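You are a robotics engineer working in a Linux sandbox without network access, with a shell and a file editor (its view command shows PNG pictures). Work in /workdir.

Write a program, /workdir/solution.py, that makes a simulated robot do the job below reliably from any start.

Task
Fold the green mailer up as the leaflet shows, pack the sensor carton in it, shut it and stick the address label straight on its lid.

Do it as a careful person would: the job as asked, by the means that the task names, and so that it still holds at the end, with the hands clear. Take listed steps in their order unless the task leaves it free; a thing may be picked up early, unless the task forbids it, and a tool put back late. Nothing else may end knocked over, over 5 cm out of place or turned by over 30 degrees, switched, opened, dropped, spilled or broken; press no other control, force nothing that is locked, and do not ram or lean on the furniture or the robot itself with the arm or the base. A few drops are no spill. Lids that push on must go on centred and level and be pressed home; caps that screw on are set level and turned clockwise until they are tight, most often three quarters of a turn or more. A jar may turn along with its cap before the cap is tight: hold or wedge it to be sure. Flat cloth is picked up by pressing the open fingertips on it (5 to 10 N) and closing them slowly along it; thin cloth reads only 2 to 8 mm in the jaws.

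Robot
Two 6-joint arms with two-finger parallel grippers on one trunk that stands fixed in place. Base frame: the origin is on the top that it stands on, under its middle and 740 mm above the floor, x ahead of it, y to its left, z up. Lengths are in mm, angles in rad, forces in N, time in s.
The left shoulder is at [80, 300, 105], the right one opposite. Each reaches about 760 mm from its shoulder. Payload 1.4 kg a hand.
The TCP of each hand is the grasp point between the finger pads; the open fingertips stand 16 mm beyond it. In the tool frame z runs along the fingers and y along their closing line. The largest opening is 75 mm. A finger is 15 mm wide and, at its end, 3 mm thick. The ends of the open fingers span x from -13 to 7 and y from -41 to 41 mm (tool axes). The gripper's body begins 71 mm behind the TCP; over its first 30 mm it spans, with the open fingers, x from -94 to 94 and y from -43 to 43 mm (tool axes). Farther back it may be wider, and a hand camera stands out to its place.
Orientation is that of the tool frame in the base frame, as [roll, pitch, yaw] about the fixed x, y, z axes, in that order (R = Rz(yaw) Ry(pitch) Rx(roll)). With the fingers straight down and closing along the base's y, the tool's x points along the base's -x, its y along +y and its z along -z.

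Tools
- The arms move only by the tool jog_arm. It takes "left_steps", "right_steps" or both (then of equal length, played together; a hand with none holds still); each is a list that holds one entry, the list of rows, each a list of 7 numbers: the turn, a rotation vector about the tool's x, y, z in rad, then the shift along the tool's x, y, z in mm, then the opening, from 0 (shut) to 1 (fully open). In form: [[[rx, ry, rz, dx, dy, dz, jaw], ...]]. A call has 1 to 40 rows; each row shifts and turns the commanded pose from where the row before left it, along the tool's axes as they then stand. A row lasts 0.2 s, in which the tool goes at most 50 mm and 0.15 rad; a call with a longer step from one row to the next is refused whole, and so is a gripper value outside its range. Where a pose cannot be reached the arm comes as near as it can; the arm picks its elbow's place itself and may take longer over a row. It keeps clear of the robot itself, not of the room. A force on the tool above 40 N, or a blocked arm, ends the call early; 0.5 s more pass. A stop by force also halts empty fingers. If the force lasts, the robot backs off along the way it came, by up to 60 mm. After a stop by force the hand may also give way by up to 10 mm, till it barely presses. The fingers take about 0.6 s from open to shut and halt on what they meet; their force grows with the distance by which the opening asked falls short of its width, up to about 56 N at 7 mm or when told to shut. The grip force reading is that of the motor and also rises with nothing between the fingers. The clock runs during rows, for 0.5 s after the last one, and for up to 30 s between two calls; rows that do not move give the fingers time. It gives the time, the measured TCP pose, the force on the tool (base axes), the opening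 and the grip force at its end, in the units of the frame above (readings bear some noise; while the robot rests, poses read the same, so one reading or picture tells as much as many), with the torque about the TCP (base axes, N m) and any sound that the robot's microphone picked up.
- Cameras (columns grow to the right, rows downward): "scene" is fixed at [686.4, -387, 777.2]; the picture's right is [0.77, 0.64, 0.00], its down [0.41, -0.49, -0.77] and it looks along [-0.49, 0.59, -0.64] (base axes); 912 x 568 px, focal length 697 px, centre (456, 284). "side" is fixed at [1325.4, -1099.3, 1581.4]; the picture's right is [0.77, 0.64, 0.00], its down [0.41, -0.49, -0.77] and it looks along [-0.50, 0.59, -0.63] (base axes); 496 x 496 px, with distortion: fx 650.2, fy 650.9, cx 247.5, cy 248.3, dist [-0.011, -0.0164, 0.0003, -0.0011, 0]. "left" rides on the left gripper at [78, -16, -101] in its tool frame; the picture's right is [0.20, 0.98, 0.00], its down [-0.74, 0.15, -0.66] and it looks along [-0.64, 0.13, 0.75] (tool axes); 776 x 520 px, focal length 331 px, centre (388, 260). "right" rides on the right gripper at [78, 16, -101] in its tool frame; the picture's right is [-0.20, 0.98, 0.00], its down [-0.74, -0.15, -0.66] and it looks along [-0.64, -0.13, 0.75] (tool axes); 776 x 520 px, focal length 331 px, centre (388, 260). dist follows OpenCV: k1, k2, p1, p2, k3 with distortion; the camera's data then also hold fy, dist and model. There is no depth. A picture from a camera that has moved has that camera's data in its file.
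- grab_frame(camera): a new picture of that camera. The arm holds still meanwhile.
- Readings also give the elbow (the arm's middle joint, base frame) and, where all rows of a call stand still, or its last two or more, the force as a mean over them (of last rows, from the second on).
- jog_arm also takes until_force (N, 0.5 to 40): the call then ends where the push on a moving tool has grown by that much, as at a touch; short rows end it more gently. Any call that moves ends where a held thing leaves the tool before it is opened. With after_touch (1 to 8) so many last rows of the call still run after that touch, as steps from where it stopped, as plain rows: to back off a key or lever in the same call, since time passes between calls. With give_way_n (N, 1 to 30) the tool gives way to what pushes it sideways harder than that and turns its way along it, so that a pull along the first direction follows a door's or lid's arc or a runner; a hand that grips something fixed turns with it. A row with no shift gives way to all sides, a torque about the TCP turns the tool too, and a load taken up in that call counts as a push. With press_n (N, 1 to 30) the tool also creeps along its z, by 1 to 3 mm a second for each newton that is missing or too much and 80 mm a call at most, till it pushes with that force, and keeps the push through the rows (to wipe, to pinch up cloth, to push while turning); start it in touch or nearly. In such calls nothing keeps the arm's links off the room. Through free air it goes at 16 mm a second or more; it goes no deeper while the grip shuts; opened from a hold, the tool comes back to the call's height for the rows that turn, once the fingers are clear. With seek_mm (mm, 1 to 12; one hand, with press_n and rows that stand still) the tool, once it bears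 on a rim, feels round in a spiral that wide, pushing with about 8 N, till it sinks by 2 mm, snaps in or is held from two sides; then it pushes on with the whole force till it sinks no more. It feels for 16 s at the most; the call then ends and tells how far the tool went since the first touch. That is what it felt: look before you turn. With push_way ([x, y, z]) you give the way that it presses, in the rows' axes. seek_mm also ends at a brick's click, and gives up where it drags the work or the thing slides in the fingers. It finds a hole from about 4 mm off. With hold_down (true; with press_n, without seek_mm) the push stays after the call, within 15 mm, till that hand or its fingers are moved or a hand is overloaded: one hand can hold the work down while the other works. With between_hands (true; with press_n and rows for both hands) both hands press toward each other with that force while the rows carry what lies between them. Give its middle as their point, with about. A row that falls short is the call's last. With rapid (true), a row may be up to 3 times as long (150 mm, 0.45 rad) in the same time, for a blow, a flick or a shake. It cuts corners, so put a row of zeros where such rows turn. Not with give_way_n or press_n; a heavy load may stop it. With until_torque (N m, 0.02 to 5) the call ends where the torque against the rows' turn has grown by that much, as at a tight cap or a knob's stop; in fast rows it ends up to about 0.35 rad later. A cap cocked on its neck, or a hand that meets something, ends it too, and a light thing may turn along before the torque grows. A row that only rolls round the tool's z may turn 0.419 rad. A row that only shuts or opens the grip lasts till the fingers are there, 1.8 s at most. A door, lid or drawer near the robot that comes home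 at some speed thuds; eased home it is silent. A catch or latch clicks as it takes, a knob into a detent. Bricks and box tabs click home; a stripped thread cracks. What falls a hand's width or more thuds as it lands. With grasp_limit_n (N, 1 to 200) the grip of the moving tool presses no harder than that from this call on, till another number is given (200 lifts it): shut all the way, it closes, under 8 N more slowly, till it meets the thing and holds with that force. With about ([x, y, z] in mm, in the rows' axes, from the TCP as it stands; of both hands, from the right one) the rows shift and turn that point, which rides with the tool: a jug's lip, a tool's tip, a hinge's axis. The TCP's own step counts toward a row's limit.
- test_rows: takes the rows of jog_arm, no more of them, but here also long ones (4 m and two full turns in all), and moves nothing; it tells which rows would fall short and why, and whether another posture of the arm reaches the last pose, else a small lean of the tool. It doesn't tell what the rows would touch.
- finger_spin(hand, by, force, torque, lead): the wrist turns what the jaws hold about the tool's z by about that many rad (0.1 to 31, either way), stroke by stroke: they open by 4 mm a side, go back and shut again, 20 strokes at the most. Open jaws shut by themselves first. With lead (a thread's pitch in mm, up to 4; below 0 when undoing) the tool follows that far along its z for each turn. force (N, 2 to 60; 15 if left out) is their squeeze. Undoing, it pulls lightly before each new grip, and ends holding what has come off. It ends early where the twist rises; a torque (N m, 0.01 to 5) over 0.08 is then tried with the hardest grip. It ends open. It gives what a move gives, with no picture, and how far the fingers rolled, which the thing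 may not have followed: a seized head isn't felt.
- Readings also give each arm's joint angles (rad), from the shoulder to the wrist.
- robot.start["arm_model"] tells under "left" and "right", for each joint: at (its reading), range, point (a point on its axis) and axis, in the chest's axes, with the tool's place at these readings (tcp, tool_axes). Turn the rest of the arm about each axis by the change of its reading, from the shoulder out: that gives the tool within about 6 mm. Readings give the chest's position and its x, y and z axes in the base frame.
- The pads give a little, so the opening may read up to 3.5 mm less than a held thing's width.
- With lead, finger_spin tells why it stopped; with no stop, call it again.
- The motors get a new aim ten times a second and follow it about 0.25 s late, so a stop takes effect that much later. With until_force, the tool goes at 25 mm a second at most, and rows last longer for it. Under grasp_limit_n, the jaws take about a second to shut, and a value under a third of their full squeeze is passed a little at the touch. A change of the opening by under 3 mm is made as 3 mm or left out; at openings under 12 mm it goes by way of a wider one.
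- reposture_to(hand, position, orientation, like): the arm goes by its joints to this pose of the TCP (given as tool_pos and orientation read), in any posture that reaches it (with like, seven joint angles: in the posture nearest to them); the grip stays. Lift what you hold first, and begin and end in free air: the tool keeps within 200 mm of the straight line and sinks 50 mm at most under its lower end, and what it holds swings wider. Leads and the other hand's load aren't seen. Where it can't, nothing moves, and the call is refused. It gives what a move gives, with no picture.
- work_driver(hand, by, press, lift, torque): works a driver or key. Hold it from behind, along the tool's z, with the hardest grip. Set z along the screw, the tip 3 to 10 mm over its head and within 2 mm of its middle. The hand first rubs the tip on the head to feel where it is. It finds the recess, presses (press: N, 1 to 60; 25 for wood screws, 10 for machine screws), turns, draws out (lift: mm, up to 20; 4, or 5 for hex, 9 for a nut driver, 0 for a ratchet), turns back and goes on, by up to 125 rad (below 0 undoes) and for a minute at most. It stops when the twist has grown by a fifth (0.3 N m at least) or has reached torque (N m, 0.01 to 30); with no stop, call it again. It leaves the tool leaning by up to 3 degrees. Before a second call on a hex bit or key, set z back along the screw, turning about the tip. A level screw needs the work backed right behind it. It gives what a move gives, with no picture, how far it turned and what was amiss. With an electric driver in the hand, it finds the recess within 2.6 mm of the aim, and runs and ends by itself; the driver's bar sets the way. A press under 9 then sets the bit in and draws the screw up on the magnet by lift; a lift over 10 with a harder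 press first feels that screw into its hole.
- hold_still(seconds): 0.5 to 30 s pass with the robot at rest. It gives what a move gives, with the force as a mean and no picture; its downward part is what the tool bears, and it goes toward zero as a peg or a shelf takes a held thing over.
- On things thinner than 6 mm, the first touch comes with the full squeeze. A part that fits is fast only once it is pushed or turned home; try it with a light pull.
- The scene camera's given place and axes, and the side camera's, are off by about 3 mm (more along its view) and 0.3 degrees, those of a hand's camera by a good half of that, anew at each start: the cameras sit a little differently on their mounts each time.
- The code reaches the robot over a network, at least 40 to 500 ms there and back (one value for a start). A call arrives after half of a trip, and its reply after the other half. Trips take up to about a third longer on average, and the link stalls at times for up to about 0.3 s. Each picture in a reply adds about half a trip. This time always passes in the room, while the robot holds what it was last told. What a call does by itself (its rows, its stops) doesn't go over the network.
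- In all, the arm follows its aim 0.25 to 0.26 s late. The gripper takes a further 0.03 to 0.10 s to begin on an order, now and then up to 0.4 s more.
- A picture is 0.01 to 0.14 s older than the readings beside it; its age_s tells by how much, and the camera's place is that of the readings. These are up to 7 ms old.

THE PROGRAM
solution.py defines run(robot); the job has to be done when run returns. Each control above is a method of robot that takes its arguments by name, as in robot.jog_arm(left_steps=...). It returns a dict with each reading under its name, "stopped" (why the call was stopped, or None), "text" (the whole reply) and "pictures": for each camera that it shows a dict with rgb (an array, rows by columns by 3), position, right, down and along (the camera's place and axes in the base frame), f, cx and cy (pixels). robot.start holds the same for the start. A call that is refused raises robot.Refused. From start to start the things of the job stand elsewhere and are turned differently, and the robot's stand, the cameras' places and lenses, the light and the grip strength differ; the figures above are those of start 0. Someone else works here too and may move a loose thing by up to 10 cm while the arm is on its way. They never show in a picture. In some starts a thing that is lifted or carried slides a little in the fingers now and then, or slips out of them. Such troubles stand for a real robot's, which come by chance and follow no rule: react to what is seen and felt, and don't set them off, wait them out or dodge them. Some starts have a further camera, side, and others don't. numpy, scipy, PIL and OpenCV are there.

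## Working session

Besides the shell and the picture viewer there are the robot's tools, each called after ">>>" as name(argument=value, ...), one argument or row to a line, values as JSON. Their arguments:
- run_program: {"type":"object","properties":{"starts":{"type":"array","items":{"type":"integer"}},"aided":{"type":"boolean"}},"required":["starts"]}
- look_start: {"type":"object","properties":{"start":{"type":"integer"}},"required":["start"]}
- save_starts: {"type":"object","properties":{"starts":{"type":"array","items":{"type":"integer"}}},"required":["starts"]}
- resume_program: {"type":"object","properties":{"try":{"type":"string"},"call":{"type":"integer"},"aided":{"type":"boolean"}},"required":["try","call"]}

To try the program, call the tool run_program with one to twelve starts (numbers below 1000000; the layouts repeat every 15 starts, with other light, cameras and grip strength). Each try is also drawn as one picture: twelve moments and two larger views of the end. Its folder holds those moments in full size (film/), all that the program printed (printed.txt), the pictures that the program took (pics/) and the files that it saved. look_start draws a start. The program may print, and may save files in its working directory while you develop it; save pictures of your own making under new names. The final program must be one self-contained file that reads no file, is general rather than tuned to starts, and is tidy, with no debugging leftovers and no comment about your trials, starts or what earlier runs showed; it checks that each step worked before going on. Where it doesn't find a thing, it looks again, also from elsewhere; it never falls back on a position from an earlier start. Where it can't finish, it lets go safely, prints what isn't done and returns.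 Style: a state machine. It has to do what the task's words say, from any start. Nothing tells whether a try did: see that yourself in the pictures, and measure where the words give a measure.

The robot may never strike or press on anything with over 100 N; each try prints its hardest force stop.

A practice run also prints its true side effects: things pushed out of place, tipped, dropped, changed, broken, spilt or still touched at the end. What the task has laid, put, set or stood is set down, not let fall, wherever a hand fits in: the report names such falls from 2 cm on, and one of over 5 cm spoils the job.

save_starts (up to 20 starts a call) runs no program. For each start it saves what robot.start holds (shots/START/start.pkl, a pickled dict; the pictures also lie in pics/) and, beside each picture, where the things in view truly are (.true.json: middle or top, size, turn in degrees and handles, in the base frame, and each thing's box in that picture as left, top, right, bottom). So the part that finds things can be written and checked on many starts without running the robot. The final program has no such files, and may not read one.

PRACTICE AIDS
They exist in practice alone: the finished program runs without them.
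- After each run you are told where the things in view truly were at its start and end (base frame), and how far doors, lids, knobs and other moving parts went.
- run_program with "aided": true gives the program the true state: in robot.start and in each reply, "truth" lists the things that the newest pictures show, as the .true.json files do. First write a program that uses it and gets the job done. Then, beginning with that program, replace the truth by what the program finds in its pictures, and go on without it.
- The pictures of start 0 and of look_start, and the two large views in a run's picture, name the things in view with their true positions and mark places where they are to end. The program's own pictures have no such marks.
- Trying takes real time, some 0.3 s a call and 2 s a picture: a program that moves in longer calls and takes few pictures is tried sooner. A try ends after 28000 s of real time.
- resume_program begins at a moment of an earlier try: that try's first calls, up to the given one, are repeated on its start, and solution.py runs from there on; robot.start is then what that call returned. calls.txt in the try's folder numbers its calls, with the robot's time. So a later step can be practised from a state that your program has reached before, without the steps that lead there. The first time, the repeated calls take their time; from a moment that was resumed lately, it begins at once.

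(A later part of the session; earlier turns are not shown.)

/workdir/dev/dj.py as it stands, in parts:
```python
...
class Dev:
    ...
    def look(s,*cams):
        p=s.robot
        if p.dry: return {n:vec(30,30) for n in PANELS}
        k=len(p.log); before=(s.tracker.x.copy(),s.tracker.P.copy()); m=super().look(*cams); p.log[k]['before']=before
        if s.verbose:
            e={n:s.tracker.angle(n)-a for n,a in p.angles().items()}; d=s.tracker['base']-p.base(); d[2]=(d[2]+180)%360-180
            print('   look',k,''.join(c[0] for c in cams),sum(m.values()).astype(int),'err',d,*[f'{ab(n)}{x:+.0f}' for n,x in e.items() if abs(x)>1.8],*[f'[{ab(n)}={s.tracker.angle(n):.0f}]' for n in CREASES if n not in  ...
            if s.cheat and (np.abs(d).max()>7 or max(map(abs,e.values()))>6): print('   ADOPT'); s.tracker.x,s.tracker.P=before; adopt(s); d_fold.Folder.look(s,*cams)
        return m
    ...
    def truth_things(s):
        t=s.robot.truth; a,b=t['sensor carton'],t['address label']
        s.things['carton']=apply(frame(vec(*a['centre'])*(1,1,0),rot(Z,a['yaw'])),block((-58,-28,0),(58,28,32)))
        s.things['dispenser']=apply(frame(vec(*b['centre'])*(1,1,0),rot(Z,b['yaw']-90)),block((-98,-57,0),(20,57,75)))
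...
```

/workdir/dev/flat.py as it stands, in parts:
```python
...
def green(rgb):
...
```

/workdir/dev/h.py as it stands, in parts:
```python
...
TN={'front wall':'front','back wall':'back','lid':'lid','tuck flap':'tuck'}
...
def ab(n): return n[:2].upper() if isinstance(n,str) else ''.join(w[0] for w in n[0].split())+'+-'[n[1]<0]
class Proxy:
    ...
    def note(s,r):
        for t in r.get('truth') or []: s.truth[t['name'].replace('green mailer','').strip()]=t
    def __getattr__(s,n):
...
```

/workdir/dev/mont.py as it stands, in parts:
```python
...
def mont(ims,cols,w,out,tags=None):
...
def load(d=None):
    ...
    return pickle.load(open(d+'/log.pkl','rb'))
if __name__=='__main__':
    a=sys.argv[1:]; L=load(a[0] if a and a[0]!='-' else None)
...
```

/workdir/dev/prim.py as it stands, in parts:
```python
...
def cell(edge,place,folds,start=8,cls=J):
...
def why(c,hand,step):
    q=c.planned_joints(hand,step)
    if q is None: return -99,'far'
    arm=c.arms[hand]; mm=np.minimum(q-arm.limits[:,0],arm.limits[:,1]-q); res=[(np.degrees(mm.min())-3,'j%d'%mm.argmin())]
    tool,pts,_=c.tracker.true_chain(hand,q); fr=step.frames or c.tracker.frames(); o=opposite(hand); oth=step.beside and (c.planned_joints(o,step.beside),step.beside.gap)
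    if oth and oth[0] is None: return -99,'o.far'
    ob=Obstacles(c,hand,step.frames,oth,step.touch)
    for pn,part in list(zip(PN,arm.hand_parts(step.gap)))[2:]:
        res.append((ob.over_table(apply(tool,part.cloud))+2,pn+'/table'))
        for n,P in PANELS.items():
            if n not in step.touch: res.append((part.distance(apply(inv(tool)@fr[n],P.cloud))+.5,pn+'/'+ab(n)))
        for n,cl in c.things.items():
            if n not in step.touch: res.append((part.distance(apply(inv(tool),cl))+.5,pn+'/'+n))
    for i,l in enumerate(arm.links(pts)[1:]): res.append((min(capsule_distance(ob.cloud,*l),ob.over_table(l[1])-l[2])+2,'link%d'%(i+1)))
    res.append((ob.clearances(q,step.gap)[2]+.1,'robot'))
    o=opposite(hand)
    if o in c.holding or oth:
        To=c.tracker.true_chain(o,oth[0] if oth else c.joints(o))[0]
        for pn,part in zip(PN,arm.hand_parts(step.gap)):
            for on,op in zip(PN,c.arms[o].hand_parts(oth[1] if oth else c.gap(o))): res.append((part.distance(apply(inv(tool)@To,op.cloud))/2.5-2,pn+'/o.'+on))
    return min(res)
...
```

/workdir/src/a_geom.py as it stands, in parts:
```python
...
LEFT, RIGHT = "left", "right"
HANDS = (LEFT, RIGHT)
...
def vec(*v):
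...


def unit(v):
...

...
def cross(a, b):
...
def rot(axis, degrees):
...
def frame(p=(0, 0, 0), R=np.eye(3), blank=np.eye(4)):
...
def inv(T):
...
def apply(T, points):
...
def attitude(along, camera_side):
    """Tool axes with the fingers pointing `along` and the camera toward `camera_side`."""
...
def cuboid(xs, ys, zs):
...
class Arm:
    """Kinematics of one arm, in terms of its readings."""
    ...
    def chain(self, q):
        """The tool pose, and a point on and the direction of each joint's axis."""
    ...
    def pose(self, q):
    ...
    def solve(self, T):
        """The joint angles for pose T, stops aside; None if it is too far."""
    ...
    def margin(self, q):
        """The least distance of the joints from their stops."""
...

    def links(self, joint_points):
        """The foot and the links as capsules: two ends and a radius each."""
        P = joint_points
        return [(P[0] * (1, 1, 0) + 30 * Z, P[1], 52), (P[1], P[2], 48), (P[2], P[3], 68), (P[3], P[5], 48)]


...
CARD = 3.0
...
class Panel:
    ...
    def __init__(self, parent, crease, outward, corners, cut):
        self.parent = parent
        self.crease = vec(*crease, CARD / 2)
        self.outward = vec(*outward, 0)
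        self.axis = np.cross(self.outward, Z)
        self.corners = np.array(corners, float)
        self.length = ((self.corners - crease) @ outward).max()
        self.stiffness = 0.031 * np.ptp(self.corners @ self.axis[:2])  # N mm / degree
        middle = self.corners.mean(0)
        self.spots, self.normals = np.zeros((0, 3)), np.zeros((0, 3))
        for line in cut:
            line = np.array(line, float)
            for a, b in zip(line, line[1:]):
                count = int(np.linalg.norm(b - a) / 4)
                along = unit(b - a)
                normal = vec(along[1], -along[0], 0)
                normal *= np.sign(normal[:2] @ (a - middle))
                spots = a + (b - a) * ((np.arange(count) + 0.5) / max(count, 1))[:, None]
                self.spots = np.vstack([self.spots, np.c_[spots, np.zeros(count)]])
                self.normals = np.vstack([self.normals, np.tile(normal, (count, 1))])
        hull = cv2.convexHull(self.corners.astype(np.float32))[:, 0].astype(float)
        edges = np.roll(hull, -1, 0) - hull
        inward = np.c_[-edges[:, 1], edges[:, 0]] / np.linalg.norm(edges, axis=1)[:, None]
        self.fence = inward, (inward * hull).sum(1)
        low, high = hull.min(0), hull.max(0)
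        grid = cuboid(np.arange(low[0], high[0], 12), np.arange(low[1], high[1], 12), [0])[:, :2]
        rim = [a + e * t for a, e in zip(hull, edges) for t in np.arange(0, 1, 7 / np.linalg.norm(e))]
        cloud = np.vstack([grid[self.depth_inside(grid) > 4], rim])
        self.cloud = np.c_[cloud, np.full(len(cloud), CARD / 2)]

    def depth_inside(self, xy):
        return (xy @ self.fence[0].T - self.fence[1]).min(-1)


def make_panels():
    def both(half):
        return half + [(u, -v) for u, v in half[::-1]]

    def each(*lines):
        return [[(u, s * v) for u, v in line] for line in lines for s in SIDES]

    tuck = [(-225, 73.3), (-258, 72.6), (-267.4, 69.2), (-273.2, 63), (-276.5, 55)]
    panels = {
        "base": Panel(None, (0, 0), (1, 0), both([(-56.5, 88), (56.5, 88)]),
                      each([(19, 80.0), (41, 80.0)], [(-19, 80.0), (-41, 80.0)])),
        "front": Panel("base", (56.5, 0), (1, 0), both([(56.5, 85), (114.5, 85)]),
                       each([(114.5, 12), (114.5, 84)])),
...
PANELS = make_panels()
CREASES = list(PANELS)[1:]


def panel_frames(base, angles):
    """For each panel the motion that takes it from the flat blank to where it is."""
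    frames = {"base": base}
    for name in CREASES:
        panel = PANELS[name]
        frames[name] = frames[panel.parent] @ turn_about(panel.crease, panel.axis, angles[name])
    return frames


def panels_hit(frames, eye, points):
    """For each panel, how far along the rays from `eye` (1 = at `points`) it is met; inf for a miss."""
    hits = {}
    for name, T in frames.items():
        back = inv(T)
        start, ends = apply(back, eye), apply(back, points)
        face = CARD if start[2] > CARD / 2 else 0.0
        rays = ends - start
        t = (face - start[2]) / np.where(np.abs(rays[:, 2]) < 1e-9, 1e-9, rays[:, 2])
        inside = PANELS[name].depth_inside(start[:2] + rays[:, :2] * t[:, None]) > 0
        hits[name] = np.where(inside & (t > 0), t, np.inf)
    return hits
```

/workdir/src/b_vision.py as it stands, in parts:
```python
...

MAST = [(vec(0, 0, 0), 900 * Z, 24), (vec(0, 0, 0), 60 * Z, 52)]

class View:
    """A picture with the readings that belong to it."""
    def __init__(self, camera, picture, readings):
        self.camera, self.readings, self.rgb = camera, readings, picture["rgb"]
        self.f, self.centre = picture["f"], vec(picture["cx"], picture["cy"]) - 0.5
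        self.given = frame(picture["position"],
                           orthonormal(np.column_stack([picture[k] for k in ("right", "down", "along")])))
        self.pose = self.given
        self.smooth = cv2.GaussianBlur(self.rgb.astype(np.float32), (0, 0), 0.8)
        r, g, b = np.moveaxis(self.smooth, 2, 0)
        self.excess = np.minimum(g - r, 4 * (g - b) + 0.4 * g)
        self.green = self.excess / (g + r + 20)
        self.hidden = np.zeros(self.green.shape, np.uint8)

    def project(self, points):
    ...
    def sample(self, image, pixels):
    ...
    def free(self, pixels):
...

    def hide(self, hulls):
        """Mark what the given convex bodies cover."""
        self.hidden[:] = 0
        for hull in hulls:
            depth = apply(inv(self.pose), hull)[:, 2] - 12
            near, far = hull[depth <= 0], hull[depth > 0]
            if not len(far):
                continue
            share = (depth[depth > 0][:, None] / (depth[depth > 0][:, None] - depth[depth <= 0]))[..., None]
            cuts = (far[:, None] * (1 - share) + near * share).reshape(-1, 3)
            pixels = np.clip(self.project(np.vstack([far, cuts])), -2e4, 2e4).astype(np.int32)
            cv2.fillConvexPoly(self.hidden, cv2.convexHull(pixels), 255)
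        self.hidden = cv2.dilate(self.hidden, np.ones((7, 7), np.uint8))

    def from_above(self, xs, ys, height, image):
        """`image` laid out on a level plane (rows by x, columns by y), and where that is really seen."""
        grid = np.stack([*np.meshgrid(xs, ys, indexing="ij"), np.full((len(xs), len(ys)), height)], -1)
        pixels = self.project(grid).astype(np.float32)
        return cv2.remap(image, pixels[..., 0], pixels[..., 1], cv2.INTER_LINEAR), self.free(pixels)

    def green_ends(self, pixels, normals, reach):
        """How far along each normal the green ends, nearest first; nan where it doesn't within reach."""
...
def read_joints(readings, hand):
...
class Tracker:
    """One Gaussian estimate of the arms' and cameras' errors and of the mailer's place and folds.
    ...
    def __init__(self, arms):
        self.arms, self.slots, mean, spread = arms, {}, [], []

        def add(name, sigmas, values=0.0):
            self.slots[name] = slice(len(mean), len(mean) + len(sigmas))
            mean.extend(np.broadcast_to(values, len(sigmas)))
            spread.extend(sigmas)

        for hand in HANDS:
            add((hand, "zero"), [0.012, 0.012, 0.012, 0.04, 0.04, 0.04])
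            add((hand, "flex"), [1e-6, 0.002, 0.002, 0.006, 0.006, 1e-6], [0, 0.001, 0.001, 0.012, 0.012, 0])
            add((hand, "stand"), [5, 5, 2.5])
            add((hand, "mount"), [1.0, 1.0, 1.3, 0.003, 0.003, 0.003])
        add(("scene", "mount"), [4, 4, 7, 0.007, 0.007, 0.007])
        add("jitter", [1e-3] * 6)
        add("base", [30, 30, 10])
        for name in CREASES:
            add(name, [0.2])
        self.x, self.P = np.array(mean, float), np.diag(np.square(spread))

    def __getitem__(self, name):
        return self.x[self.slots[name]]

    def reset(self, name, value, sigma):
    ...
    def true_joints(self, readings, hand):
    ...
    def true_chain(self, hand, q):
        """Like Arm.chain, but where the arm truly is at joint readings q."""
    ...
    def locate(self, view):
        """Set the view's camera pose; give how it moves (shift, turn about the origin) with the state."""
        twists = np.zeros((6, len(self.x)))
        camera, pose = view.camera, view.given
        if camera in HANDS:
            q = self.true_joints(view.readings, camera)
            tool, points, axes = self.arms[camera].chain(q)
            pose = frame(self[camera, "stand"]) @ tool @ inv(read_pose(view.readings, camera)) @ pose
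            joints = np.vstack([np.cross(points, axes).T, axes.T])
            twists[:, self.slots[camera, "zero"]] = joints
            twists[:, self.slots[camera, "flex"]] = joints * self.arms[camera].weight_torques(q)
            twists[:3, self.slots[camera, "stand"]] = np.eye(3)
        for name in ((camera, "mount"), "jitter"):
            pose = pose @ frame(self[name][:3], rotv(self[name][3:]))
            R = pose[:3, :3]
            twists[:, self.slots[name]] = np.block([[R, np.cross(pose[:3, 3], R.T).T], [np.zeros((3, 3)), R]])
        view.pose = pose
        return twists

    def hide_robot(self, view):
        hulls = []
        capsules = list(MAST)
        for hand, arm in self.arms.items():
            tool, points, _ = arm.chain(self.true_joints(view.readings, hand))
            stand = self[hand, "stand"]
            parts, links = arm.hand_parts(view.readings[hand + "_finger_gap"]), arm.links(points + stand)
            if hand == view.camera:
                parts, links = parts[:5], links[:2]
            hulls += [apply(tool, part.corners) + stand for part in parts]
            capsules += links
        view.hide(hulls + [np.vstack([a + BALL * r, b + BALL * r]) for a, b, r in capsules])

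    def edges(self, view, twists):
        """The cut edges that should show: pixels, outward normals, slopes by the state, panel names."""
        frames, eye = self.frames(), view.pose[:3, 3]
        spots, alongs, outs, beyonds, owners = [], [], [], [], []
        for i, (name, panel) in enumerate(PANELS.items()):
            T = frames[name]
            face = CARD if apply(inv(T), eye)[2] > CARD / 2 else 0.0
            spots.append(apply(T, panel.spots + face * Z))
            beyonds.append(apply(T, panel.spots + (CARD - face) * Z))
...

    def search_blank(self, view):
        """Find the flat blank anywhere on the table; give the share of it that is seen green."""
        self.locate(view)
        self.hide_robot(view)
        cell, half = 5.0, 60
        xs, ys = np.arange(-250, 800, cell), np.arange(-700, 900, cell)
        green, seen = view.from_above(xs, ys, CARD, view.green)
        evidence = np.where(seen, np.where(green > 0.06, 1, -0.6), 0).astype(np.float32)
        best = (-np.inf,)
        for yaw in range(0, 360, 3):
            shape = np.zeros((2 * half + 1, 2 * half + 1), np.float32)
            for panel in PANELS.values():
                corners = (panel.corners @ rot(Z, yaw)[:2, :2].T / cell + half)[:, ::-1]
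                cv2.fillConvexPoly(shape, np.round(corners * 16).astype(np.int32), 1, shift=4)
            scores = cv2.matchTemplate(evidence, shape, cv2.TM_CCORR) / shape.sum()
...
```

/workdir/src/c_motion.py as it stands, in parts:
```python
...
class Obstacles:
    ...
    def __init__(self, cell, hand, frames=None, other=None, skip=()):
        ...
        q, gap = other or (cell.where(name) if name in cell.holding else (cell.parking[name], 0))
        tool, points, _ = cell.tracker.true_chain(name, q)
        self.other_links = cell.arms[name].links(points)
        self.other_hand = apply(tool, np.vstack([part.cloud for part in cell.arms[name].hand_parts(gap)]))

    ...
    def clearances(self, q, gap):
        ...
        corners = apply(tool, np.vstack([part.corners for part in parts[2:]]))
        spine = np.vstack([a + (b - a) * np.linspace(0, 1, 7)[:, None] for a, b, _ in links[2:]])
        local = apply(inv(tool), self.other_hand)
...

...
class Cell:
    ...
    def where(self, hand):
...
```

```bash
cd /workdir; cp src/b_vision.py dev/old_b_vision.txt; cp src/a_geom.py dev/old_a_geom.txt; python3 - <<'EOF'
import re
s=open('src/a_geom.py').read()
old=s[s.index("        middle = self.corners.mean(0)\n"):s.index("        hull = cv2.convexHull(self.corners")]
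s=s.replace(old,"")
s=s.replace("""        self.cloud = np.c_[cloud, np.full(len(cloud), CARD / 2)]

""","""        self.cloud = np.c_[cloud, np.full(len(cloud), CARD / 2)]
        self.slab = np.vstack([np.c_[hull, np.full(len(hull), z)] for z in (0, CARD)])
        cuts, outline = self.along([np.array(line, float) for line in cut]), self.along([np.vstack([hull, hull[0]])])
        if len(cuts):
            outline = outline[cKDTree(cuts[:, :3]).query(outline[:, :3])[0] > 4]
        self.spots, self.normals = np.hsplit(np.vstack([cuts, outline]), 2)
        self.cut = np.arange(len(self.spots)) < len(cuts)

    def along(self, lines):
        \"\"\"Spots on these lines of the panel's rim, each followed by its outward normal.\"\"\"
        rows = [np.zeros((0, 6))]
        for a, b in (pair for line in lines for pair in zip(line, line[1:])):
            count, normal = int(np.linalg.norm(b - a) / 4), unit((b - a)[::-1] * (1, -1))
            normal *= np.sign(normal @ (a - self.corners.mean(0)))
            rows += [np.r_[a + (b - a) * (i + 0.5) / count, 0, normal, 0] for i in range(count)]
        return np.vstack(rows)

""")
s=s.replace('''    hits = {}
    for name, T in frames.items():
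        back = inv(T)
        start, ends = apply(back, eye), apply(back, points)
        face = CARD if start[2] > CARD / 2 else 0.0
        rays = ends - start
        t = (face - start[2]) / np.where(np.abs(rays[:, 2]) < 1e-9, 1e-9, rays[:, 2])
        inside = PANELS[name].depth_inside(start[:2] + rays[:, :2] * t[:, None]) > 0
        hits[name] = np.where(inside & (t > 0), t, np.inf)
    return hits
''','''    hits = []
    for name, T in frames.items():
        start, rays = apply(inv(T), eye), T[:3, :3].T @ (points - eye).T
        face = CARD if start[2] > CARD / 2 else 0.0
        t = (face - start[2]) / np.where(np.abs(rays[2]) < 1e-9, 1e-9, rays[2])
        inward, limits = PANELS[name].fence
        inside = (inward @ (start[:2, None] + rays[:2] * t) > limits[:, None]).all(0)
        hits.append(np.where(inside & (t > 0), t, np.inf))
    return np.array(hits)
''')
open('src/a_geom.py','w').write(s)

s=open('src/b_vision.py').read()
s=s.replace('''        add(("scene", "mount"), [4, 4, 7, 0.007, 0.007, 0.007])
        add("jitter", [1e-3] * 6)
''','''        add(("scene", "mount"), [4, 4, 7, 0.007, 0.007, 0.007])
        add(("scene", "jitter"), [1e-3] * 6)
''').replace('''        for name in CREASES:
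            add(name, [0.2])
''','''        for name in CREASES:
            add(name, [0.2])
        for hand in HANDS:
            add((hand, "jitter"), [1e-3] * 6)
''').replace('''((camera, "mount"), "jitter")''','''((camera, "mount"), (camera, "jitter"))''')
s=s.replace("def hide_robot(self, view):\n        hulls = []","def hide_robot(self, view, things=()):\n        hulls = list(things)")
a=s.index("    def edges(self, view, twists):"); b=s.index("    def search_blank(")
s=s[:a]+'''    def edges(self, view):
        """Where green should end, at cut edges and at the outline: pixels, normals, slopes by the state, panels."""
        twists, frames, eye = self.locate(view), self.frames(), view.pose[:3, 3]
        parts = []
        for i, (name, panel) in enumerate(PANELS.items()):
            T = frames[name]
            face = CARD if apply(inv(T), eye)[2] > CARD / 2 else 0.0
            parts.append((apply(T, panel.spots + face * Z), apply(T, panel.spots + (CARD - face) * Z),
                          panel.normals @ T[:3, :3].T, np.cross(panel.normals, Z) @ T[:3, :3].T,
                          np.full(len(panel.spots), i), panel.cut))
        spots, behind, outs, alongs, owners, cut = map(np.concatenate, zip(*parts))
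        pixels = view.project(spots)
        tangents = view.project(spots + alongs * 0.1) - pixels
        normals = tangents[:, ::-1] * (1, -1) / (np.linalg.norm(tangents, axis=1)[:, None] + 1e-9)
        spread = ((view.project(spots + outs * 0.1) - pixels) * normals).sum(1) * 10
        normals *= np.where(spread < 0, -1, 1)[:, None]
        rim_width = ((view.project(behind) - pixels) * normals).sum(1)
        spots = np.where((~cut & (rim_width > 0))[:, None], behind, spots)
        pixels, local = view.project(spots), apply(inv(view.pose), spots)
        clear = view.sample(view.silhouette(frames), pixels + 2.5 * normals) == 0
        keep = (view.free(pixels) & (local[:, 2] > 25) & (np.abs(spread) > 0.15 * view.f / local[:, 2])
                & (clear | cut & (rim_width > 1.5)))
        for offset in (-3, 0, 4):
            hits = panels_hit(frames, eye, eye + view.rays((pixels + offset * normals)[keep]) * local[keep, 2:])
            hits[owners[keep], np.arange(keep.sum())] = np.inf
            unhidden = hits.min(0) > 1 + (4 if offset > 0 else -1) / local[keep, 2]
            keep[keep] = unhidden | ~cut[keep] & (offset <= 0)
        spots, pixels, normals, local, owners = (a[keep] for a in (spots, pixels, normals, local, owners))
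        pull = np.c_[normals, -(normals * local[:, :2]).sum(1) / local[:, 2]] * view.f / local[:, 2:]
        pull = pull @ view.pose[:3, :3].T
        wrench = np.c_[pull, np.cross(spots, pull)]
        slopes = -wrench @ twists

        def turning(point, axis):
            return np.radians(wrench @ np.r_[cross(point, axis), axis])

        slopes[:, self.slots["base"]] = np.c_[pull[:, :2], turning(frames["base"][:3, 3], Z)]
        for name, moved in CARRIES.items():
            T, panel = frames[name], PANELS[name]
            slopes[:, self.slots[name].start] = moved[owners] * turning(apply(T, panel.crease), T[:3, :3] @ panel.axis)
        return pixels, normals, slopes, owners, np.hypot(1, 1.0 * ~cut[keep] * view.f / local[:, 2])

    def fit(self, views, prior, spread):
        """Pull the state onto the edges in the views; give the information gained and which edges match."""
        stiffness = np.linalg.inv(spread)
        for share in (1, 1, 0.7, 0.5, 0.35, 0.22, 0.12, 0.05, 0, 0):
            information, pull, matched = stiffness.copy(), stiffness @ (prior - self.x), []
            for view in views:
                pixels, normals, slopes, owners, blur = self.edges(view)
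                if len(pixels):
                    reach = np.clip(share * 2.5 * np.sqrt(((slopes @ spread) * slopes).sum(1)), 0, 70) + 3.5 * blur
                    misses = view.green_ends(pixels, normals, reach)
                    miss = np.nan_to_num(misses)
                    weights = np.isfinite(misses) / (1 + (3.5 * miss / reach) ** 2) / (2.2 * blur ** 2 + reach ** 2 / 36)
                    information += slopes.T @ (slopes * weights[:, None])
                    pull += slopes.T @ (weights * miss)
                    matched.append(np.c_[owners, np.abs(np.nan_to_num(misses, nan=99)) < 1.8 * blur])
            self.x = self.x + np.linalg.solve(information, pull)
        return information, np.vstack([np.zeros((0, 2), int), *matched])

    def overlap(self, views):
        """By how many mm2 the mailer, as estimated, covers more green than other colours."""
        frames = self.frames()
        return sum(view.overlap(frames) for view in views)

    def oddness(self, prior):
        """How unlikely the mailer's state is; a big surprise counts for little more than a small one."""
        misses = (self.x - prior)[self.mailer]
        return (1.5 * np.log1p(misses ** 2 / np.diag(self.P)[self.mailer] / 2) + np.abs(misses) / 12).sum()

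    def search(self, views, prior):
        """Shift, turn and fold the estimate by trial until it covers the green."""
        def try_out(slot, values):
            def score(value):
                self.x[slot] = value
                return self.overlap(views) / AREA - self.oddness(prior)
            self.x[slot] = max(values, key=score)

        for view in views:
            self.locate(view)
        base = self.slots["base"]
        for sizes in ((40, 40, 20, 10, 5), (8, 4, 2)):
            for size in sizes:
                try_out(base, self.x[base] + size * cuboid((0, -1, 1), (0, -1, 1), [0]))
                try_out(base, self.x[base] + size / 3 * cuboid([0], [0], (0, -1, 1)))
            for name in CREASES:
                angle = self.angle(name)
                if name not in self.fixed:
                    try_out(self.slots[name], [angle, prior[self.slots[name]][0], angle - 4, angle + 4,
                                               *range(-10, 111, 10)])

    def update(self, views, things=()):
        """Take views in. Gives the share of the mailer's edges that were found; 0 if too few were."""
        for view in views:
            self.reset((view.camera, "jitter"), 0, [0.5, 0.5, 0.5, 0.002, 0.002, 0.002] if view.camera in HANDS
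                       else [0.3, 0.3, 0.3, 0.0003, 0.0003, 0.0003])
            self.locate(view)
            self.hide_robot(view, things)
        prior, random, results = self.x.copy(), np.random.default_rng(0), []
        for attempt in range(6):
            self.x, spread = prior.copy(), self.P.copy()
            if attempt == 1:
                self.search(views, prior)
            elif attempt:
                self.x = results[0][1] + np.linalg.cholesky(self.P) @ random.standard_normal(len(prior)) * (attempt > 2)
                if attempt == 2:
                    self.search(views, prior)
            surprise = np.zeros(len(prior))
            surprise[self.mailer] = (self.x - prior)[self.mailer]
            surprised = np.abs(surprise) > 2 * np.sqrt(np.diag(self.P))
            spread += np.diag(surprised * 25.0)
            information, matched = self.fit(views, prior + surprise * surprised, spread)
            drift = np.delete(self.x - prior, self.mailer)
            score = (self.overlap(views) / AREA + (matched[:, 1] - 0.4).sum() / 2 - self.oddness(prior)
                     - drift @ np.linalg.solve(np.delete(np.delete(self.P, self.mailer, 0), self.mailer, 1), drift) / 2)
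            results = sorted(results + [(score, self.x, information, matched, attempt)], key=lambda result: -result[0])
            owners, found = results[0][3].T
            if attempt and np.bincount(owners, 0.5 - found, 1).max() < 3:
                break
        _, self.x, information, self.matched, self.won = results[0]
        self.tries = len(results)
        share = found.mean() if found.sum() >= 20 else 0.0
        if share > 0.5:
            P = np.linalg.inv(information)
            self.P = (P + P.T) / 2
        else:
            self.x = prior
        for view in views:
            self.locate(view)
        return share

'''+s[b:]
s=s.replace('''        self.x, self.P = np.array(mean, float), np.diag(np.square(spread))
''','''        self.x, self.P = np.array(mean, float), np.diag(np.square(spread))
        self.mailer = np.arange(self.slots["base"].start, self.slots[CREASES[-1]].stop)
        self.fixed = set()
''')
s=s.replace('''    def from_above(self''','''    def silhouette(self, frames, shrink=1):
        """The mask of the mailer, `shrink` times smaller than the picture."""
        mask = np.zeros(self.green[::shrink, ::shrink].shape, np.uint8)
        corners = np.vstack([apply(T, PANELS[name].slab) for name, T in frames.items()])
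        pixels = np.clip(self.project(corners) * 8 / shrink, -1e5, 1e5).astype(np.int32)
        ahead = apply(inv(self.pose), corners)[:, 2] > 1
        for rows in SLABS:
            if ahead[rows].any():
                cv2.fillConvexPoly(mask, cv2.convexHull(pixels[rows]), 1, shift=3)
        return mask

    def overlap(self, frames):
        distance = np.linalg.norm(frames["base"][:3, 3] - self.pose[:3, 3])
        return (self.evidence * self.silhouette(frames, self.shrink)).sum() * (self.shrink * distance / self.f) ** 2

    def from_above(self''')
s=s.replace('''        self.hidden = cv2.dilate(self.hidden, np.ones((7, 7), np.uint8))
''','''        self.hidden = cv2.dilate(self.hidden, np.ones((7, 7), np.uint8))
        self.shrink = 4 if self.camera in HANDS else 2
        evidence = np.clip((self.green - 0.07) / 0.04, np.where(self.hidden, 0, -1), 1)
        self.evidence = evidence[::self.shrink, ::self.shrink].astype(np.float32)
''')
s=s.replace('''MAST = [''','''AREA = 60.0  # mm2 of wrong colour that weigh as much as a slight surprise
MAST = [''')
open('src/b_vision.py','w').write(s)
s=open('src/a_geom.py').read()
s=s.replace('''CREASES = list(PANELS)[1:]
''','''CREASES = list(PANELS)[1:]
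SLABS = [slice(end - len(panel.slab), end)
         for panel, end in zip(PANELS.values(), np.cumsum([len(panel.slab) for panel in PANELS.values()]))]


def hangs_on(name, crease):
    return name is not None and (name == crease or hangs_on(PANELS[name].parent, crease))


CARRIES = {crease: np.array([hangs_on(name, crease) for name in PANELS]) for crease in CREASES}
''')
open('src/a_geom.py','w').write(s)
EOF
cd dev; cat > tv.py <<'EOF'
"""offline tracker test: python3 tv.py runs..."""
from h import *
import mont
def widen(t,x,P):
    n=len(x); t.x[:n]=x; t.P[:n,:n]=P
def looks(run):
    L=mont.load(run); d=glob.glob(f'/workdir/runs/{run}*')[0]; n=int(d.split('start')[1])
    st=pickle.load(open(f'/workdir/shots/{n%15}/start.pkl','rb')); arms={h:Arm(st,h) for h in HANDS}
    for i,l in enumerate(L):
        if 'before' in l:
            g=[l]
            for m in L[i+1:]:
                if 'before' in m or m['call']!=g[-1]['call']+1 or m['cam'] in [k['cam'] for k in g]: break
                g.append(m)
            t=Tracker(arms); widen(t,*l['before']); yield i,t,g
def truth(g):
    T={t['name'].replace('green mailer','').strip():t for t in g[-1]['truth']}; t=T['']
    return vec(t['centre'][0],t['centre'][1],(t['yaw']-90+180)%360-180),{TN[n]:t['now'] for n,t in T.items() if n in TN},T
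def errs(t,g):
    b,A,_=truth(g); d=t['base']-b; d[2]=(d[2]+90)%180-90
    return d,{n:t.angle(n)-a for n,a in A.items()}
def fmte(d,e,lim=3.5): return f"{d.round().astype(int)} "+' '.join(f'{ab(n)}{x:+.0f}' for n,x in e.items() if abs(x)>lim)
def things(g):
    T=truth(g)[2]; a=T.get('sensor carton')
    return [apply(frame(a['centre'],rot(Z,a['yaw'])),cuboid((-58,58),(-28,28),(-16,16)))] if a else []
def draw(t,v,out=None):
    im=np.ascontiguousarray(v.rgb[...,::-1]).copy(); im[v.hidden>0]//=2
    px,nr,_,ow,bl=t.edges(v)
    if len(px):
        m=v.green_ends(px,nr,3.5*bl)
        for p,k,b in zip(px,m,bl): cv2.circle(im,tuple((p*8).astype(int)),8,(0,255,255) if abs(k)<1.8*b else (0,0,255),-1,cv2.LINE_AA,3)
    if v.camera=='scene':
        c=v.project(apply(t.base(),(-40,0,40))).astype(int); x0,y0=np.clip(c[0]-195,0,912-390),np.clip(c[1]-130,0,568-260); im=im[y0:y0+260,x0:x0+390]
    return im
def loosen(t):
    for n in CREASES:
        if abs(t.angle(n))>5: t.loosen(n,2.5)
        else: t.loosen(n,.5)
if __name__=='__main__':
    for run in sys.argv[1:]:
        for i,t,g in looks(run):
            vs=[View(l['cam'],l['pic'],l['r']) for l in g]; e0=errs(t,g); loosen(t); t0=time.time(); sh=t.update(vs,things(g)); d,e=errs(t,g)
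            bad=np.abs(d).max()>5.5 or max(map(abs,e.values()))>5
            if bad or os.environ.get('ALL'): print(run,i,''.join(v.camera[0] for v in vs),f'{sh:.2f}/{len(t.matched)} w{t.won}/{t.tries} {time.time()-t0:.1f}s',fmte(*e0,6),'->',fmte(d,e),flush=True)
EOF
ALL=1 python3 tv.py 026 030 | cut -c1-150
```

```text
026 0 r 0.54/46 w2/6 1.0s [-3  0  0]  -> [-2 40  0] 
026 1 sr 0.78/244 w0/6 1.5s [0 0 0]  -> [0 0 0] 
026 5 l 0.07/323 w1/6 1.2s [0 0 0]  -> [0 0 0] w++6
026 6 s 0.86/154 w3/4 1.1s [ 0 -2  0]  -> [ 5 -1  2] BA+4
026 7 r 0.99/91 w0/2 0.6s [0 0 0]  -> [0 1 0] 
026 8 sr 0.97/382 w0/2 0.8s [0 1 0] w++7 -> [0 1 0] 
026 12 r 0.93/244 w1/2 0.6s [1 1 0]  -> [0 0 0] 
026 13 sr 0.94/390 w1/2 1.0s [0 0 0]  -> [0 0 0] 
026 15 r 0.11/271 w5/6 1.3s [0 0 0]  -> [0 0 0] 
026 17 s 0.88/197 w0/2 0.6s [ 4 -1 -1]  -> [ 1 -1  0] 
026 18 l 1.00/85 w1/2 0.6s [ 0 -1 -1]  -> [ 0 -2 -1] 
026 19 sl 0.94/394 w1/2 1.1s [ 0  0 -1]  -> [1 0 0] 
026 21 l 0.87/158 w2/6 1.2s [2 1 0]  -> [ 3 -1  0] 
026 22 sl 0.88/403 w0/2 1.1s [0 0 0]  -> [1 0 0] 
026 26 s 0.78/195 w1/6 1.4s [0 0 0]  -> [ 0 -1  0] 
026 28 l 0.95/110 w1/2 0.5s [0 0 0]  -> [ 0 -1  0] 
030 0 l 0.12/425 w4/6 1.5s [1 0 0]  -> [1 0 0] o-+5
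030 1 sl 0.91/388 w1/2 1.1s [ 0 -2  0]  -> [ 0 -2  0] 
030 3 s 0.73/146 w2/6 1.3s [0 0 0]  -> [ 0 -1  0] FR+22
030 5 r 0.29/113 w2/6 1.1s [0 0 0]  -> [0 0 0] 
030 6 sr 0.76/266 w1/6 2.1s [0 0 0]  -> [0 0 0] 
030 10 l 0.09/231 w4/6 1.5s [0 0 0]  -> [0 0 0] 
030 11 s 0.92/152 w1/2 0.7s [ 0 -1  1]  -> [-1 -2  0] 
030 12 r 0.13/320 w3/6 1.6s [ 0 -1  1]  -> [ 0 -1  1] 
030 13 sr 0.93/384 w1/2 1.2s [-1  0 -1]  -> [ 0 -1  0] 
```

```bash
cd /workdir/dev; cat > tvd.py <<'EOF'
from tv import *
ims=[];tags=[]
for a in sys.argv[1:]:
    run,ids=a.split(':'); ids=eval(ids+',')
    for i,t,g in looks(run):
        if i in ids:
            vs=[View(l['cam'],l['pic'],l['r']) for l in g]; loosen(t)
            if os.environ.get('PRIOR'):
                for v in vs: t.locate(v); t.hide_robot(v,things(g))
            else: t.update(vs,things(g))
            for v in vs: ims.append(draw(t,v)); tags.append(f'{run}:{i}')
mont.mont(ims,3,540,'/workdir/v/m.png',tags)
EOF
PRIOR=1 python3 tvd.py 026:0,5,15 030:0,3,10
```

```text
(no output)
```

View /workdir/v/m.png

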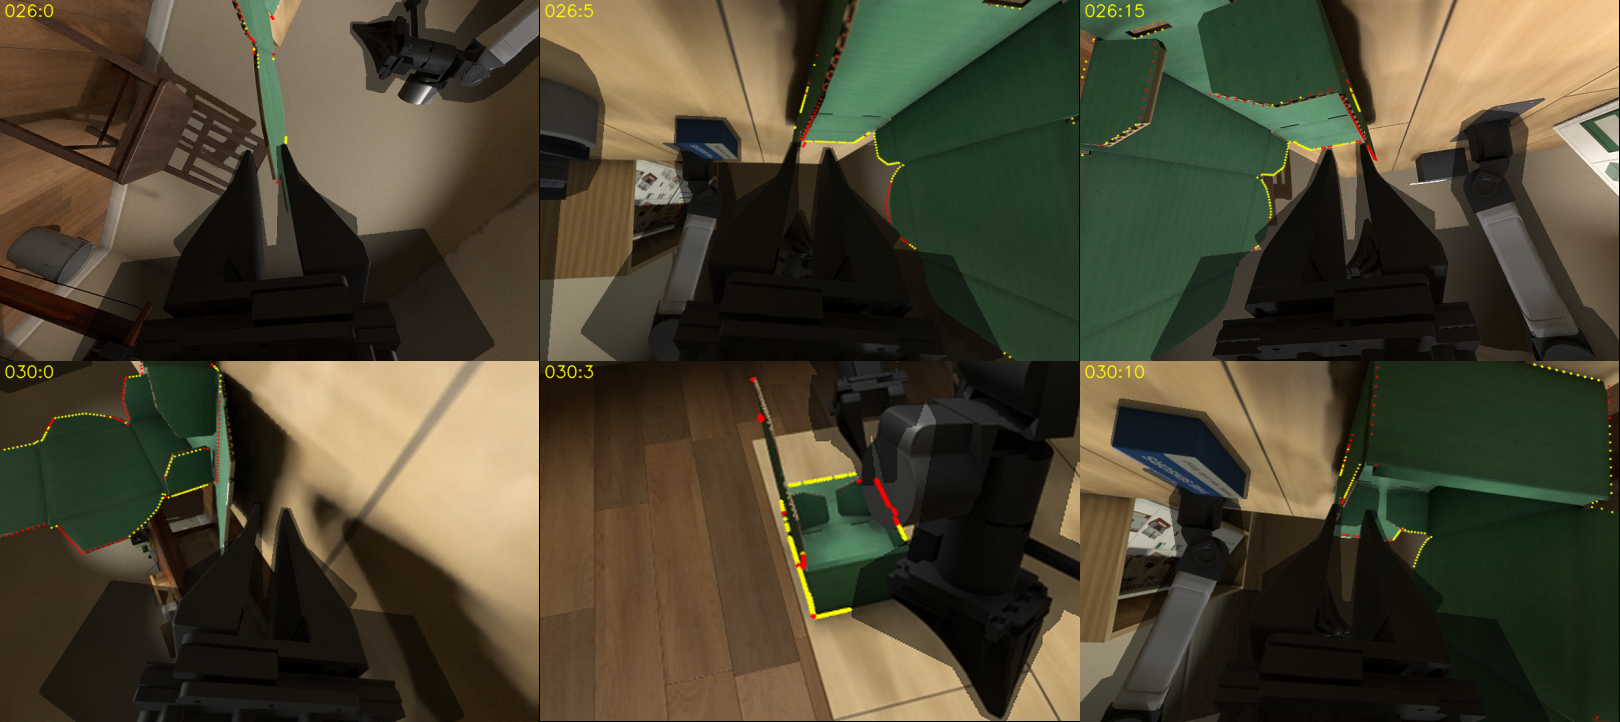

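```bash
cd /workdir; python3 - <<'EOF'
s=open('src/b_vision.py').read()
a=s.index("    def hide(self, hulls):"); b=s.index("    def overlap(self, frames):")
s=s[:a]+'''    def cover(self, hulls, shrink=1):
        """The mask of what convex bodies cover, `shrink` times smaller than the picture."""
        mask, back = np.zeros(self.green[::shrink, ::shrink].shape, np.uint8), inv(self.pose)
        for hull in hulls:
            local = apply(back, hull)
            ahead = local[:, 2] > 12
            if not ahead.all():
                near, local = local[~ahead], local[ahead]
                share = (local[:, None, 2:] - 12) / (local[:, None, 2:] - near[:, 2:])
                local = np.vstack([local, (local[:, None] * (1 - share) + near * share).reshape(-1, 3)])
            if len(local):
                pixels = (self.centre + self.f * local[:, :2] / local[:, 2:]) * 8 / shrink
                cv2.fillConvexPoly(mask, cv2.convexHull(pixels.astype(np.int32)), 1, shift=3)
        return mask

    def hide(self, hulls):
        self.hidden = cv2.dilate(self.cover(hulls), np.ones((7, 7), np.uint8))
        evidence = np.clip((self.green - 0.07) / 0.04, np.where(self.hidden, 0, -1), 1)
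        self.evidence = evidence[::self.shrink, ::self.shrink].astype(np.float32)

    def silhouette(self, frames, shrink=1):
        return self.cover([apply(T, PANELS[name].slab) for name, T in frames.items()], shrink)

'''+s[b:]
s=s.replace('''        self.hidden = np.zeros(self.green.shape, np.uint8)
''','''        self.hidden, self.shrink = np.zeros(self.green.shape, np.uint8), 4 if camera in HANDS else 2
''')
open('src/b_vision.py','w').write(s)
s=open('src/a_geom.py').read()
a=s.index("SLABS = [slice"); b=s.index("\n\ndef hangs_on")
s=s[:a]+s[b:]
open('src/a_geom.py','w').write(s)
EOF
cd dev; python3 - <<'EOF'
from tv import *
ims=[]
for run,ids in (('030',(3,6,11)),('026',(6,17,26)),('050',(3,5)),('023_start2',(10,))):
  for i,t,g in looks(run):
    if i in ids:
        v=View(g[0]['cam'],g[0]['pic'],g[0]['r']); t.locate(v); t.hide_robot(v); im=np.ascontiguousarray(v.rgb[...,::-1]).copy()
        im=(255*(im/255.)**.6).astype(np.uint8)
        cs,_=cv2.findContours(v.hidden,cv2.RETR_LIST,cv2.CHAIN_APPROX_NONE); cv2.drawContours(im,cs,-1,(0,0,255),1)
        for h in HANDS:
            for k,p in enumerate(t.true_chain(h,read_joints(v.readings,h))[1]): cv2.putText(im,str(k),tuple(v.project(p).astype(int)),0,.7,(0,255,255),2)
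        ims.append(im)
mont.mont(ims,3,560,'/workdir/v/m.png')
print(t.arms[LEFT].points,t.arms[LEFT].axes,t.arms[LEFT].wrist)
EOF
```

```text
[[ 60.  300.   64.1]
 [ 80.  299.8 105. ]
 [191.9 299.  344.1]
 [443.6 297.2 359.7]
 [481.5 297.  284.9]
 [441.3 297.1 250.5]] [[ 0.  0. -1.]
 [ 0.  1.  0.]
 [ 0.  1.  0.]
 [ 0.  1.  0.]
 [ 1. -0. -0.]
 [ 0.  0.  1.]] [ -44.    -0.  -166.3]
```

View /workdir/v/m.png

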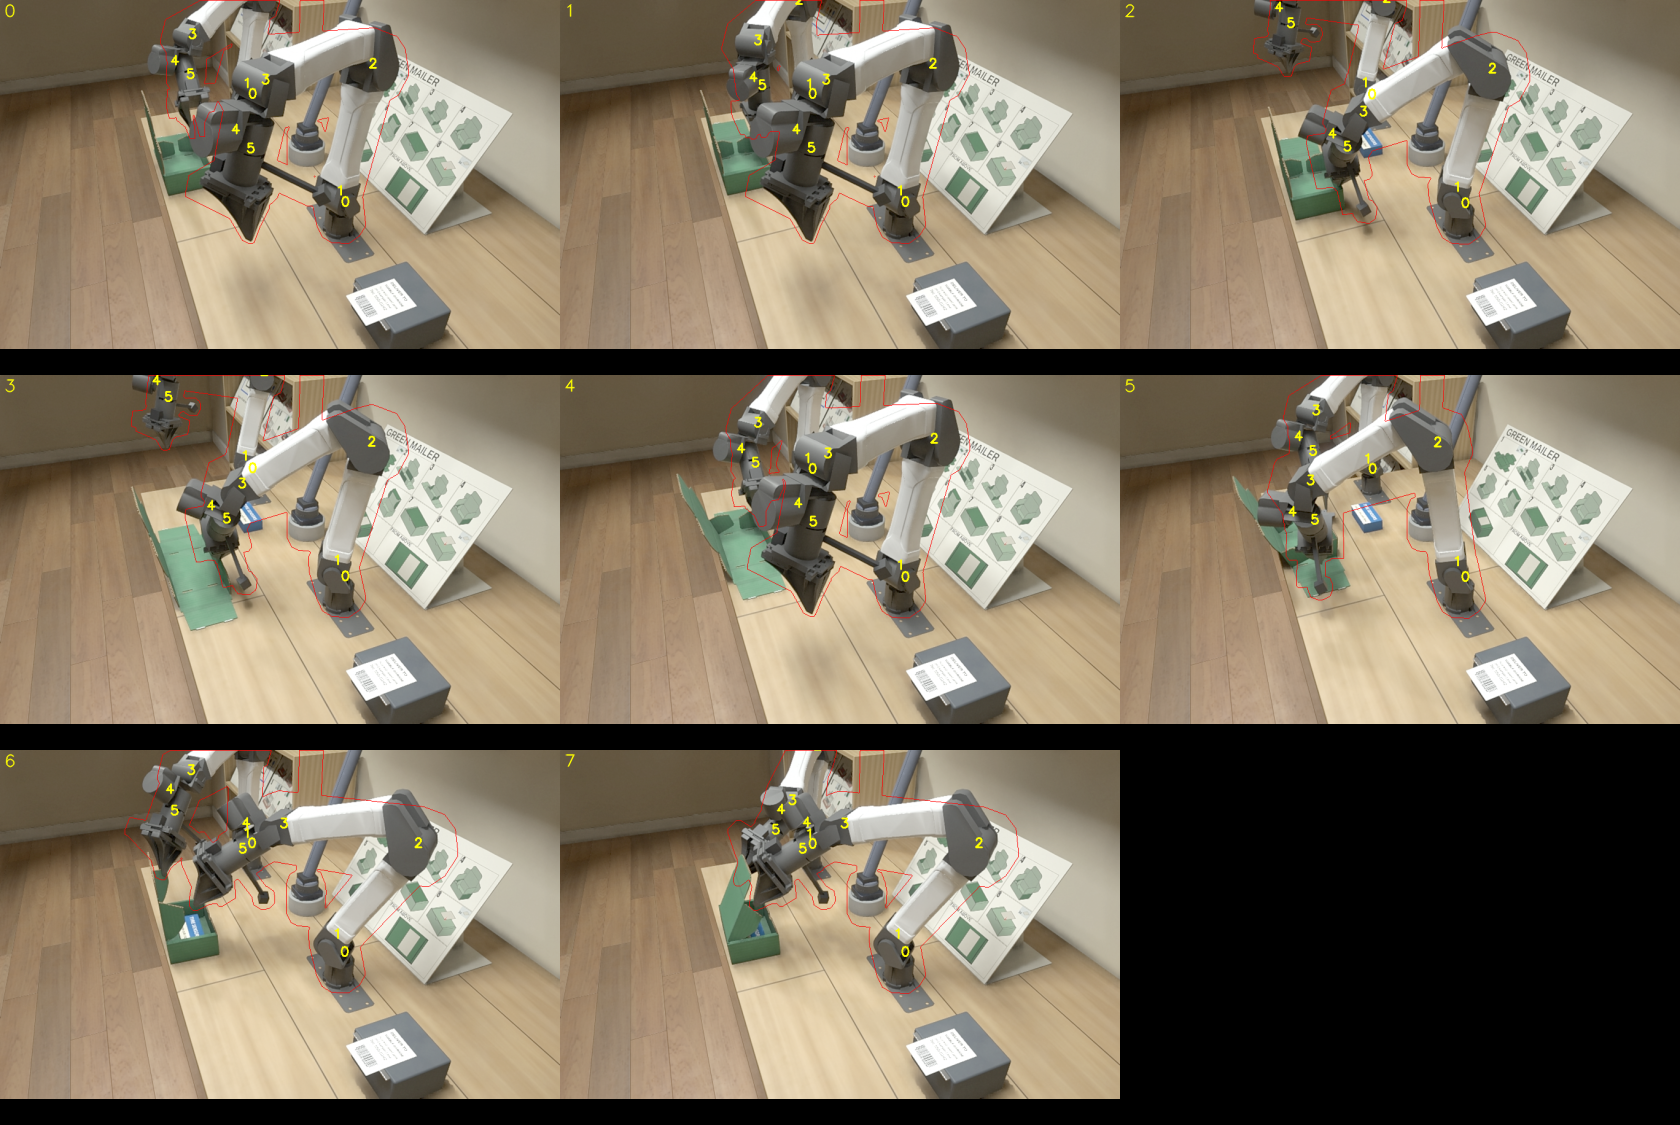

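```bash
cd /workdir; python3 - <<'EOF'
s=open('src/a_geom.py').read()
s=s.replace('''        """The foot and the links as capsules: two ends and a radius each."""
        P = joint_points
        return [(P[0] * (1, 1, 0) + 30 * Z, P[1], 52), (P[1], P[2], 48), (P[2], P[3], 68), (P[3], P[5], 48)]
''','''        """The foot, the links and the wrist's motor as capsules: two ends and a radius each."""
        P = joint_points
        return [(P[0] * (1, 1, 0) + 30 * Z, P[1], 52), (P[1], P[2], 48), (P[2], P[3], 68), (P[3], P[5], 48),
                (P[4], P[4] + 28 * joint_axes[4], 38)]
''').replace("def links(self, joint_points):","def links(self, joint_points, joint_axes):")
open('src/a_geom.py','w').write(s)
s=open('src/b_vision.py').read()
s=s.replace("tool, points, _ = arm.chain(self.true_joints(view.readings, hand))","tool, points, axes = arm.chain(self.true_joints(view.readings, hand))").replace("arm.links(points + stand)","arm.links(points + stand, axes)")
open('src/b_vision.py','w').write(s)
s=open('src/c_motion.py').read()
s=s.replace("tool, points, _ = cell.tracker.true_chain(name, q)","tool, points, axes = cell.tracker.true_chain(name, q)").replace(".links(points)",".links(points, axes)")
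s=s.replace("for a, b, _ in links[2:]])","for a, b, _ in links[2:4]])")
open('src/c_motion.py','w').write(s)
s=open('dev/prim.py').read()
s=s.replace("tool,pts,_=c.tracker.true_chain(hand,q)","tool,pts,ax=c.tracker.true_chain(hand,q)").replace("arm.links(pts)","arm.links(pts,ax)")
open('dev/prim.py','w').write(s)
EOF
cd dev; python3 - <<'EOF'
from tv import *
import c_motion
zone=cuboid(np.arange(230,400,20),np.arange(-220,260,30),(0,60,150)); zone2=cuboid(np.arange(100,400,20),np.arange(100,420,30),(0,))
for n in range(15):
    st=pickle.load(open(f'/workdir/shots/{n}/start.pkl','rb')); arms={h:Arm(st,h) for h in HANDS}; t=Tracker(arms)
    v=View('scene',st['pictures']['scene'],st); out=[]
    for (x,y,z) in ((290,410,160),(220,480,170),(150,530,180),(60,550,190)):
        r=dict(st)
        for h,s in ((LEFT,1),(RIGHT,-1)):
            d=unit(vec(x-60,s*(y-300),0)); T=frame((x,s*y,z),attitude(.3*d-Z,-d)); q=arms[h].solve(T); r[h+'_tool_pos']=T[:3,3]; r[h+'_orientation']=Rotation.from_matrix(T[:3,:3]).as_euler('xyz'); r[h+'_finger_gap']=0
        v.readings=r; t.hide_robot(v); out.append('%3.0f/%3.0f'%(100*v.free(v.project(zone)).mean(),100*v.free(v.project(zone2)).mean()))
    print(n,v.pose[:3,3].round(),int(v.f),'%.0f/%.0f'%(100*v.inside(v.project(zone)).mean(),100*v.inside(v.project(zone2)).mean()),out,'side' in st['pictures'],round(arms[LEFT].margin(arms[LEFT].solve(frame((150,530,180),attitude(.3*unit(vec(90,230,0))-Z,-vec(90,230,0))))),2))
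EOF
```

```text
0 [ 686. -387.  777.] 696 90/100 [' 90/ 99', ' 90/ 99', ' 90/ 99', ' 90/ 99'] True 0.27
1 [447. 926. 639.] 704 100/100 [' 53/ 65', '100/ 70', '100/ 99', '100/ 99'] True 0.27
2 [ 306.  974. 1260.] 780 100/100 [' 72/ 32', ' 97/ 44', '100/ 82', '100/ 98'] True 0.27
3 [ 687. -611. 1102.] 780 92/100 [' 92/ 98', ' 92/ 99', ' 92/ 99', ' 92/ 99'] True 0.27
4 [391. 940. 652.] 680 100/100 [' 27/ 65', ' 98/ 61', '100/ 96', '100/ 99'] True 0.27
5 [1153. -889. 1125.] 780 100/100 [' 99/ 99', ' 99/ 99', ' 99/ 99', ' 99/ 99'] True 0.27
6 [-251. -497.  729.] 740 100/100 [' 48/ 72', ' 43/ 70', ' 44/ 72', ' 47/ 72'] True 0.27
7 [ 719. 1005.  971.] 780 100/100 [' 96/ 59', '100/ 88', '100/ 99', '100/ 99'] True 0.27
8 [ 572. -383.  857.] 658 86/100 [' 86/ 99', ' 86/ 99', ' 86/ 99', ' 86/ 99'] True 0.27
9 [ 786. -412.  648.] 732 95/100 [' 93/ 99', ' 93/ 99', ' 93/ 99', ' 93/ 99'] True 0.27
10 [ 671. -354.  824.] 710 85/100 [' 85/ 99', ' 85/ 99', ' 85/ 99', ' 85/ 99'] True 0.27
11 [ 244. -452.  923.] 466 100/100 [' 99/ 95', '100/ 96', '100/ 97', '100/ 97'] True 0.27
12 [ 654. -472.  722.] 780 91/100 [' 91/ 99', ' 91/ 99', ' 91/ 99', ' 91/ 99'] True 0.27
13 [ 682.  872. 1128.] 780 100/100 [' 99/ 56', '100/ 88', '100/ 99', '100/ 99'] True 0.27
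14 [ 522. -433.  842.] 672 84/100 [' 84/ 98', ' 84/ 98', ' 84/ 99', ' 84/ 99'] True 0.27
```

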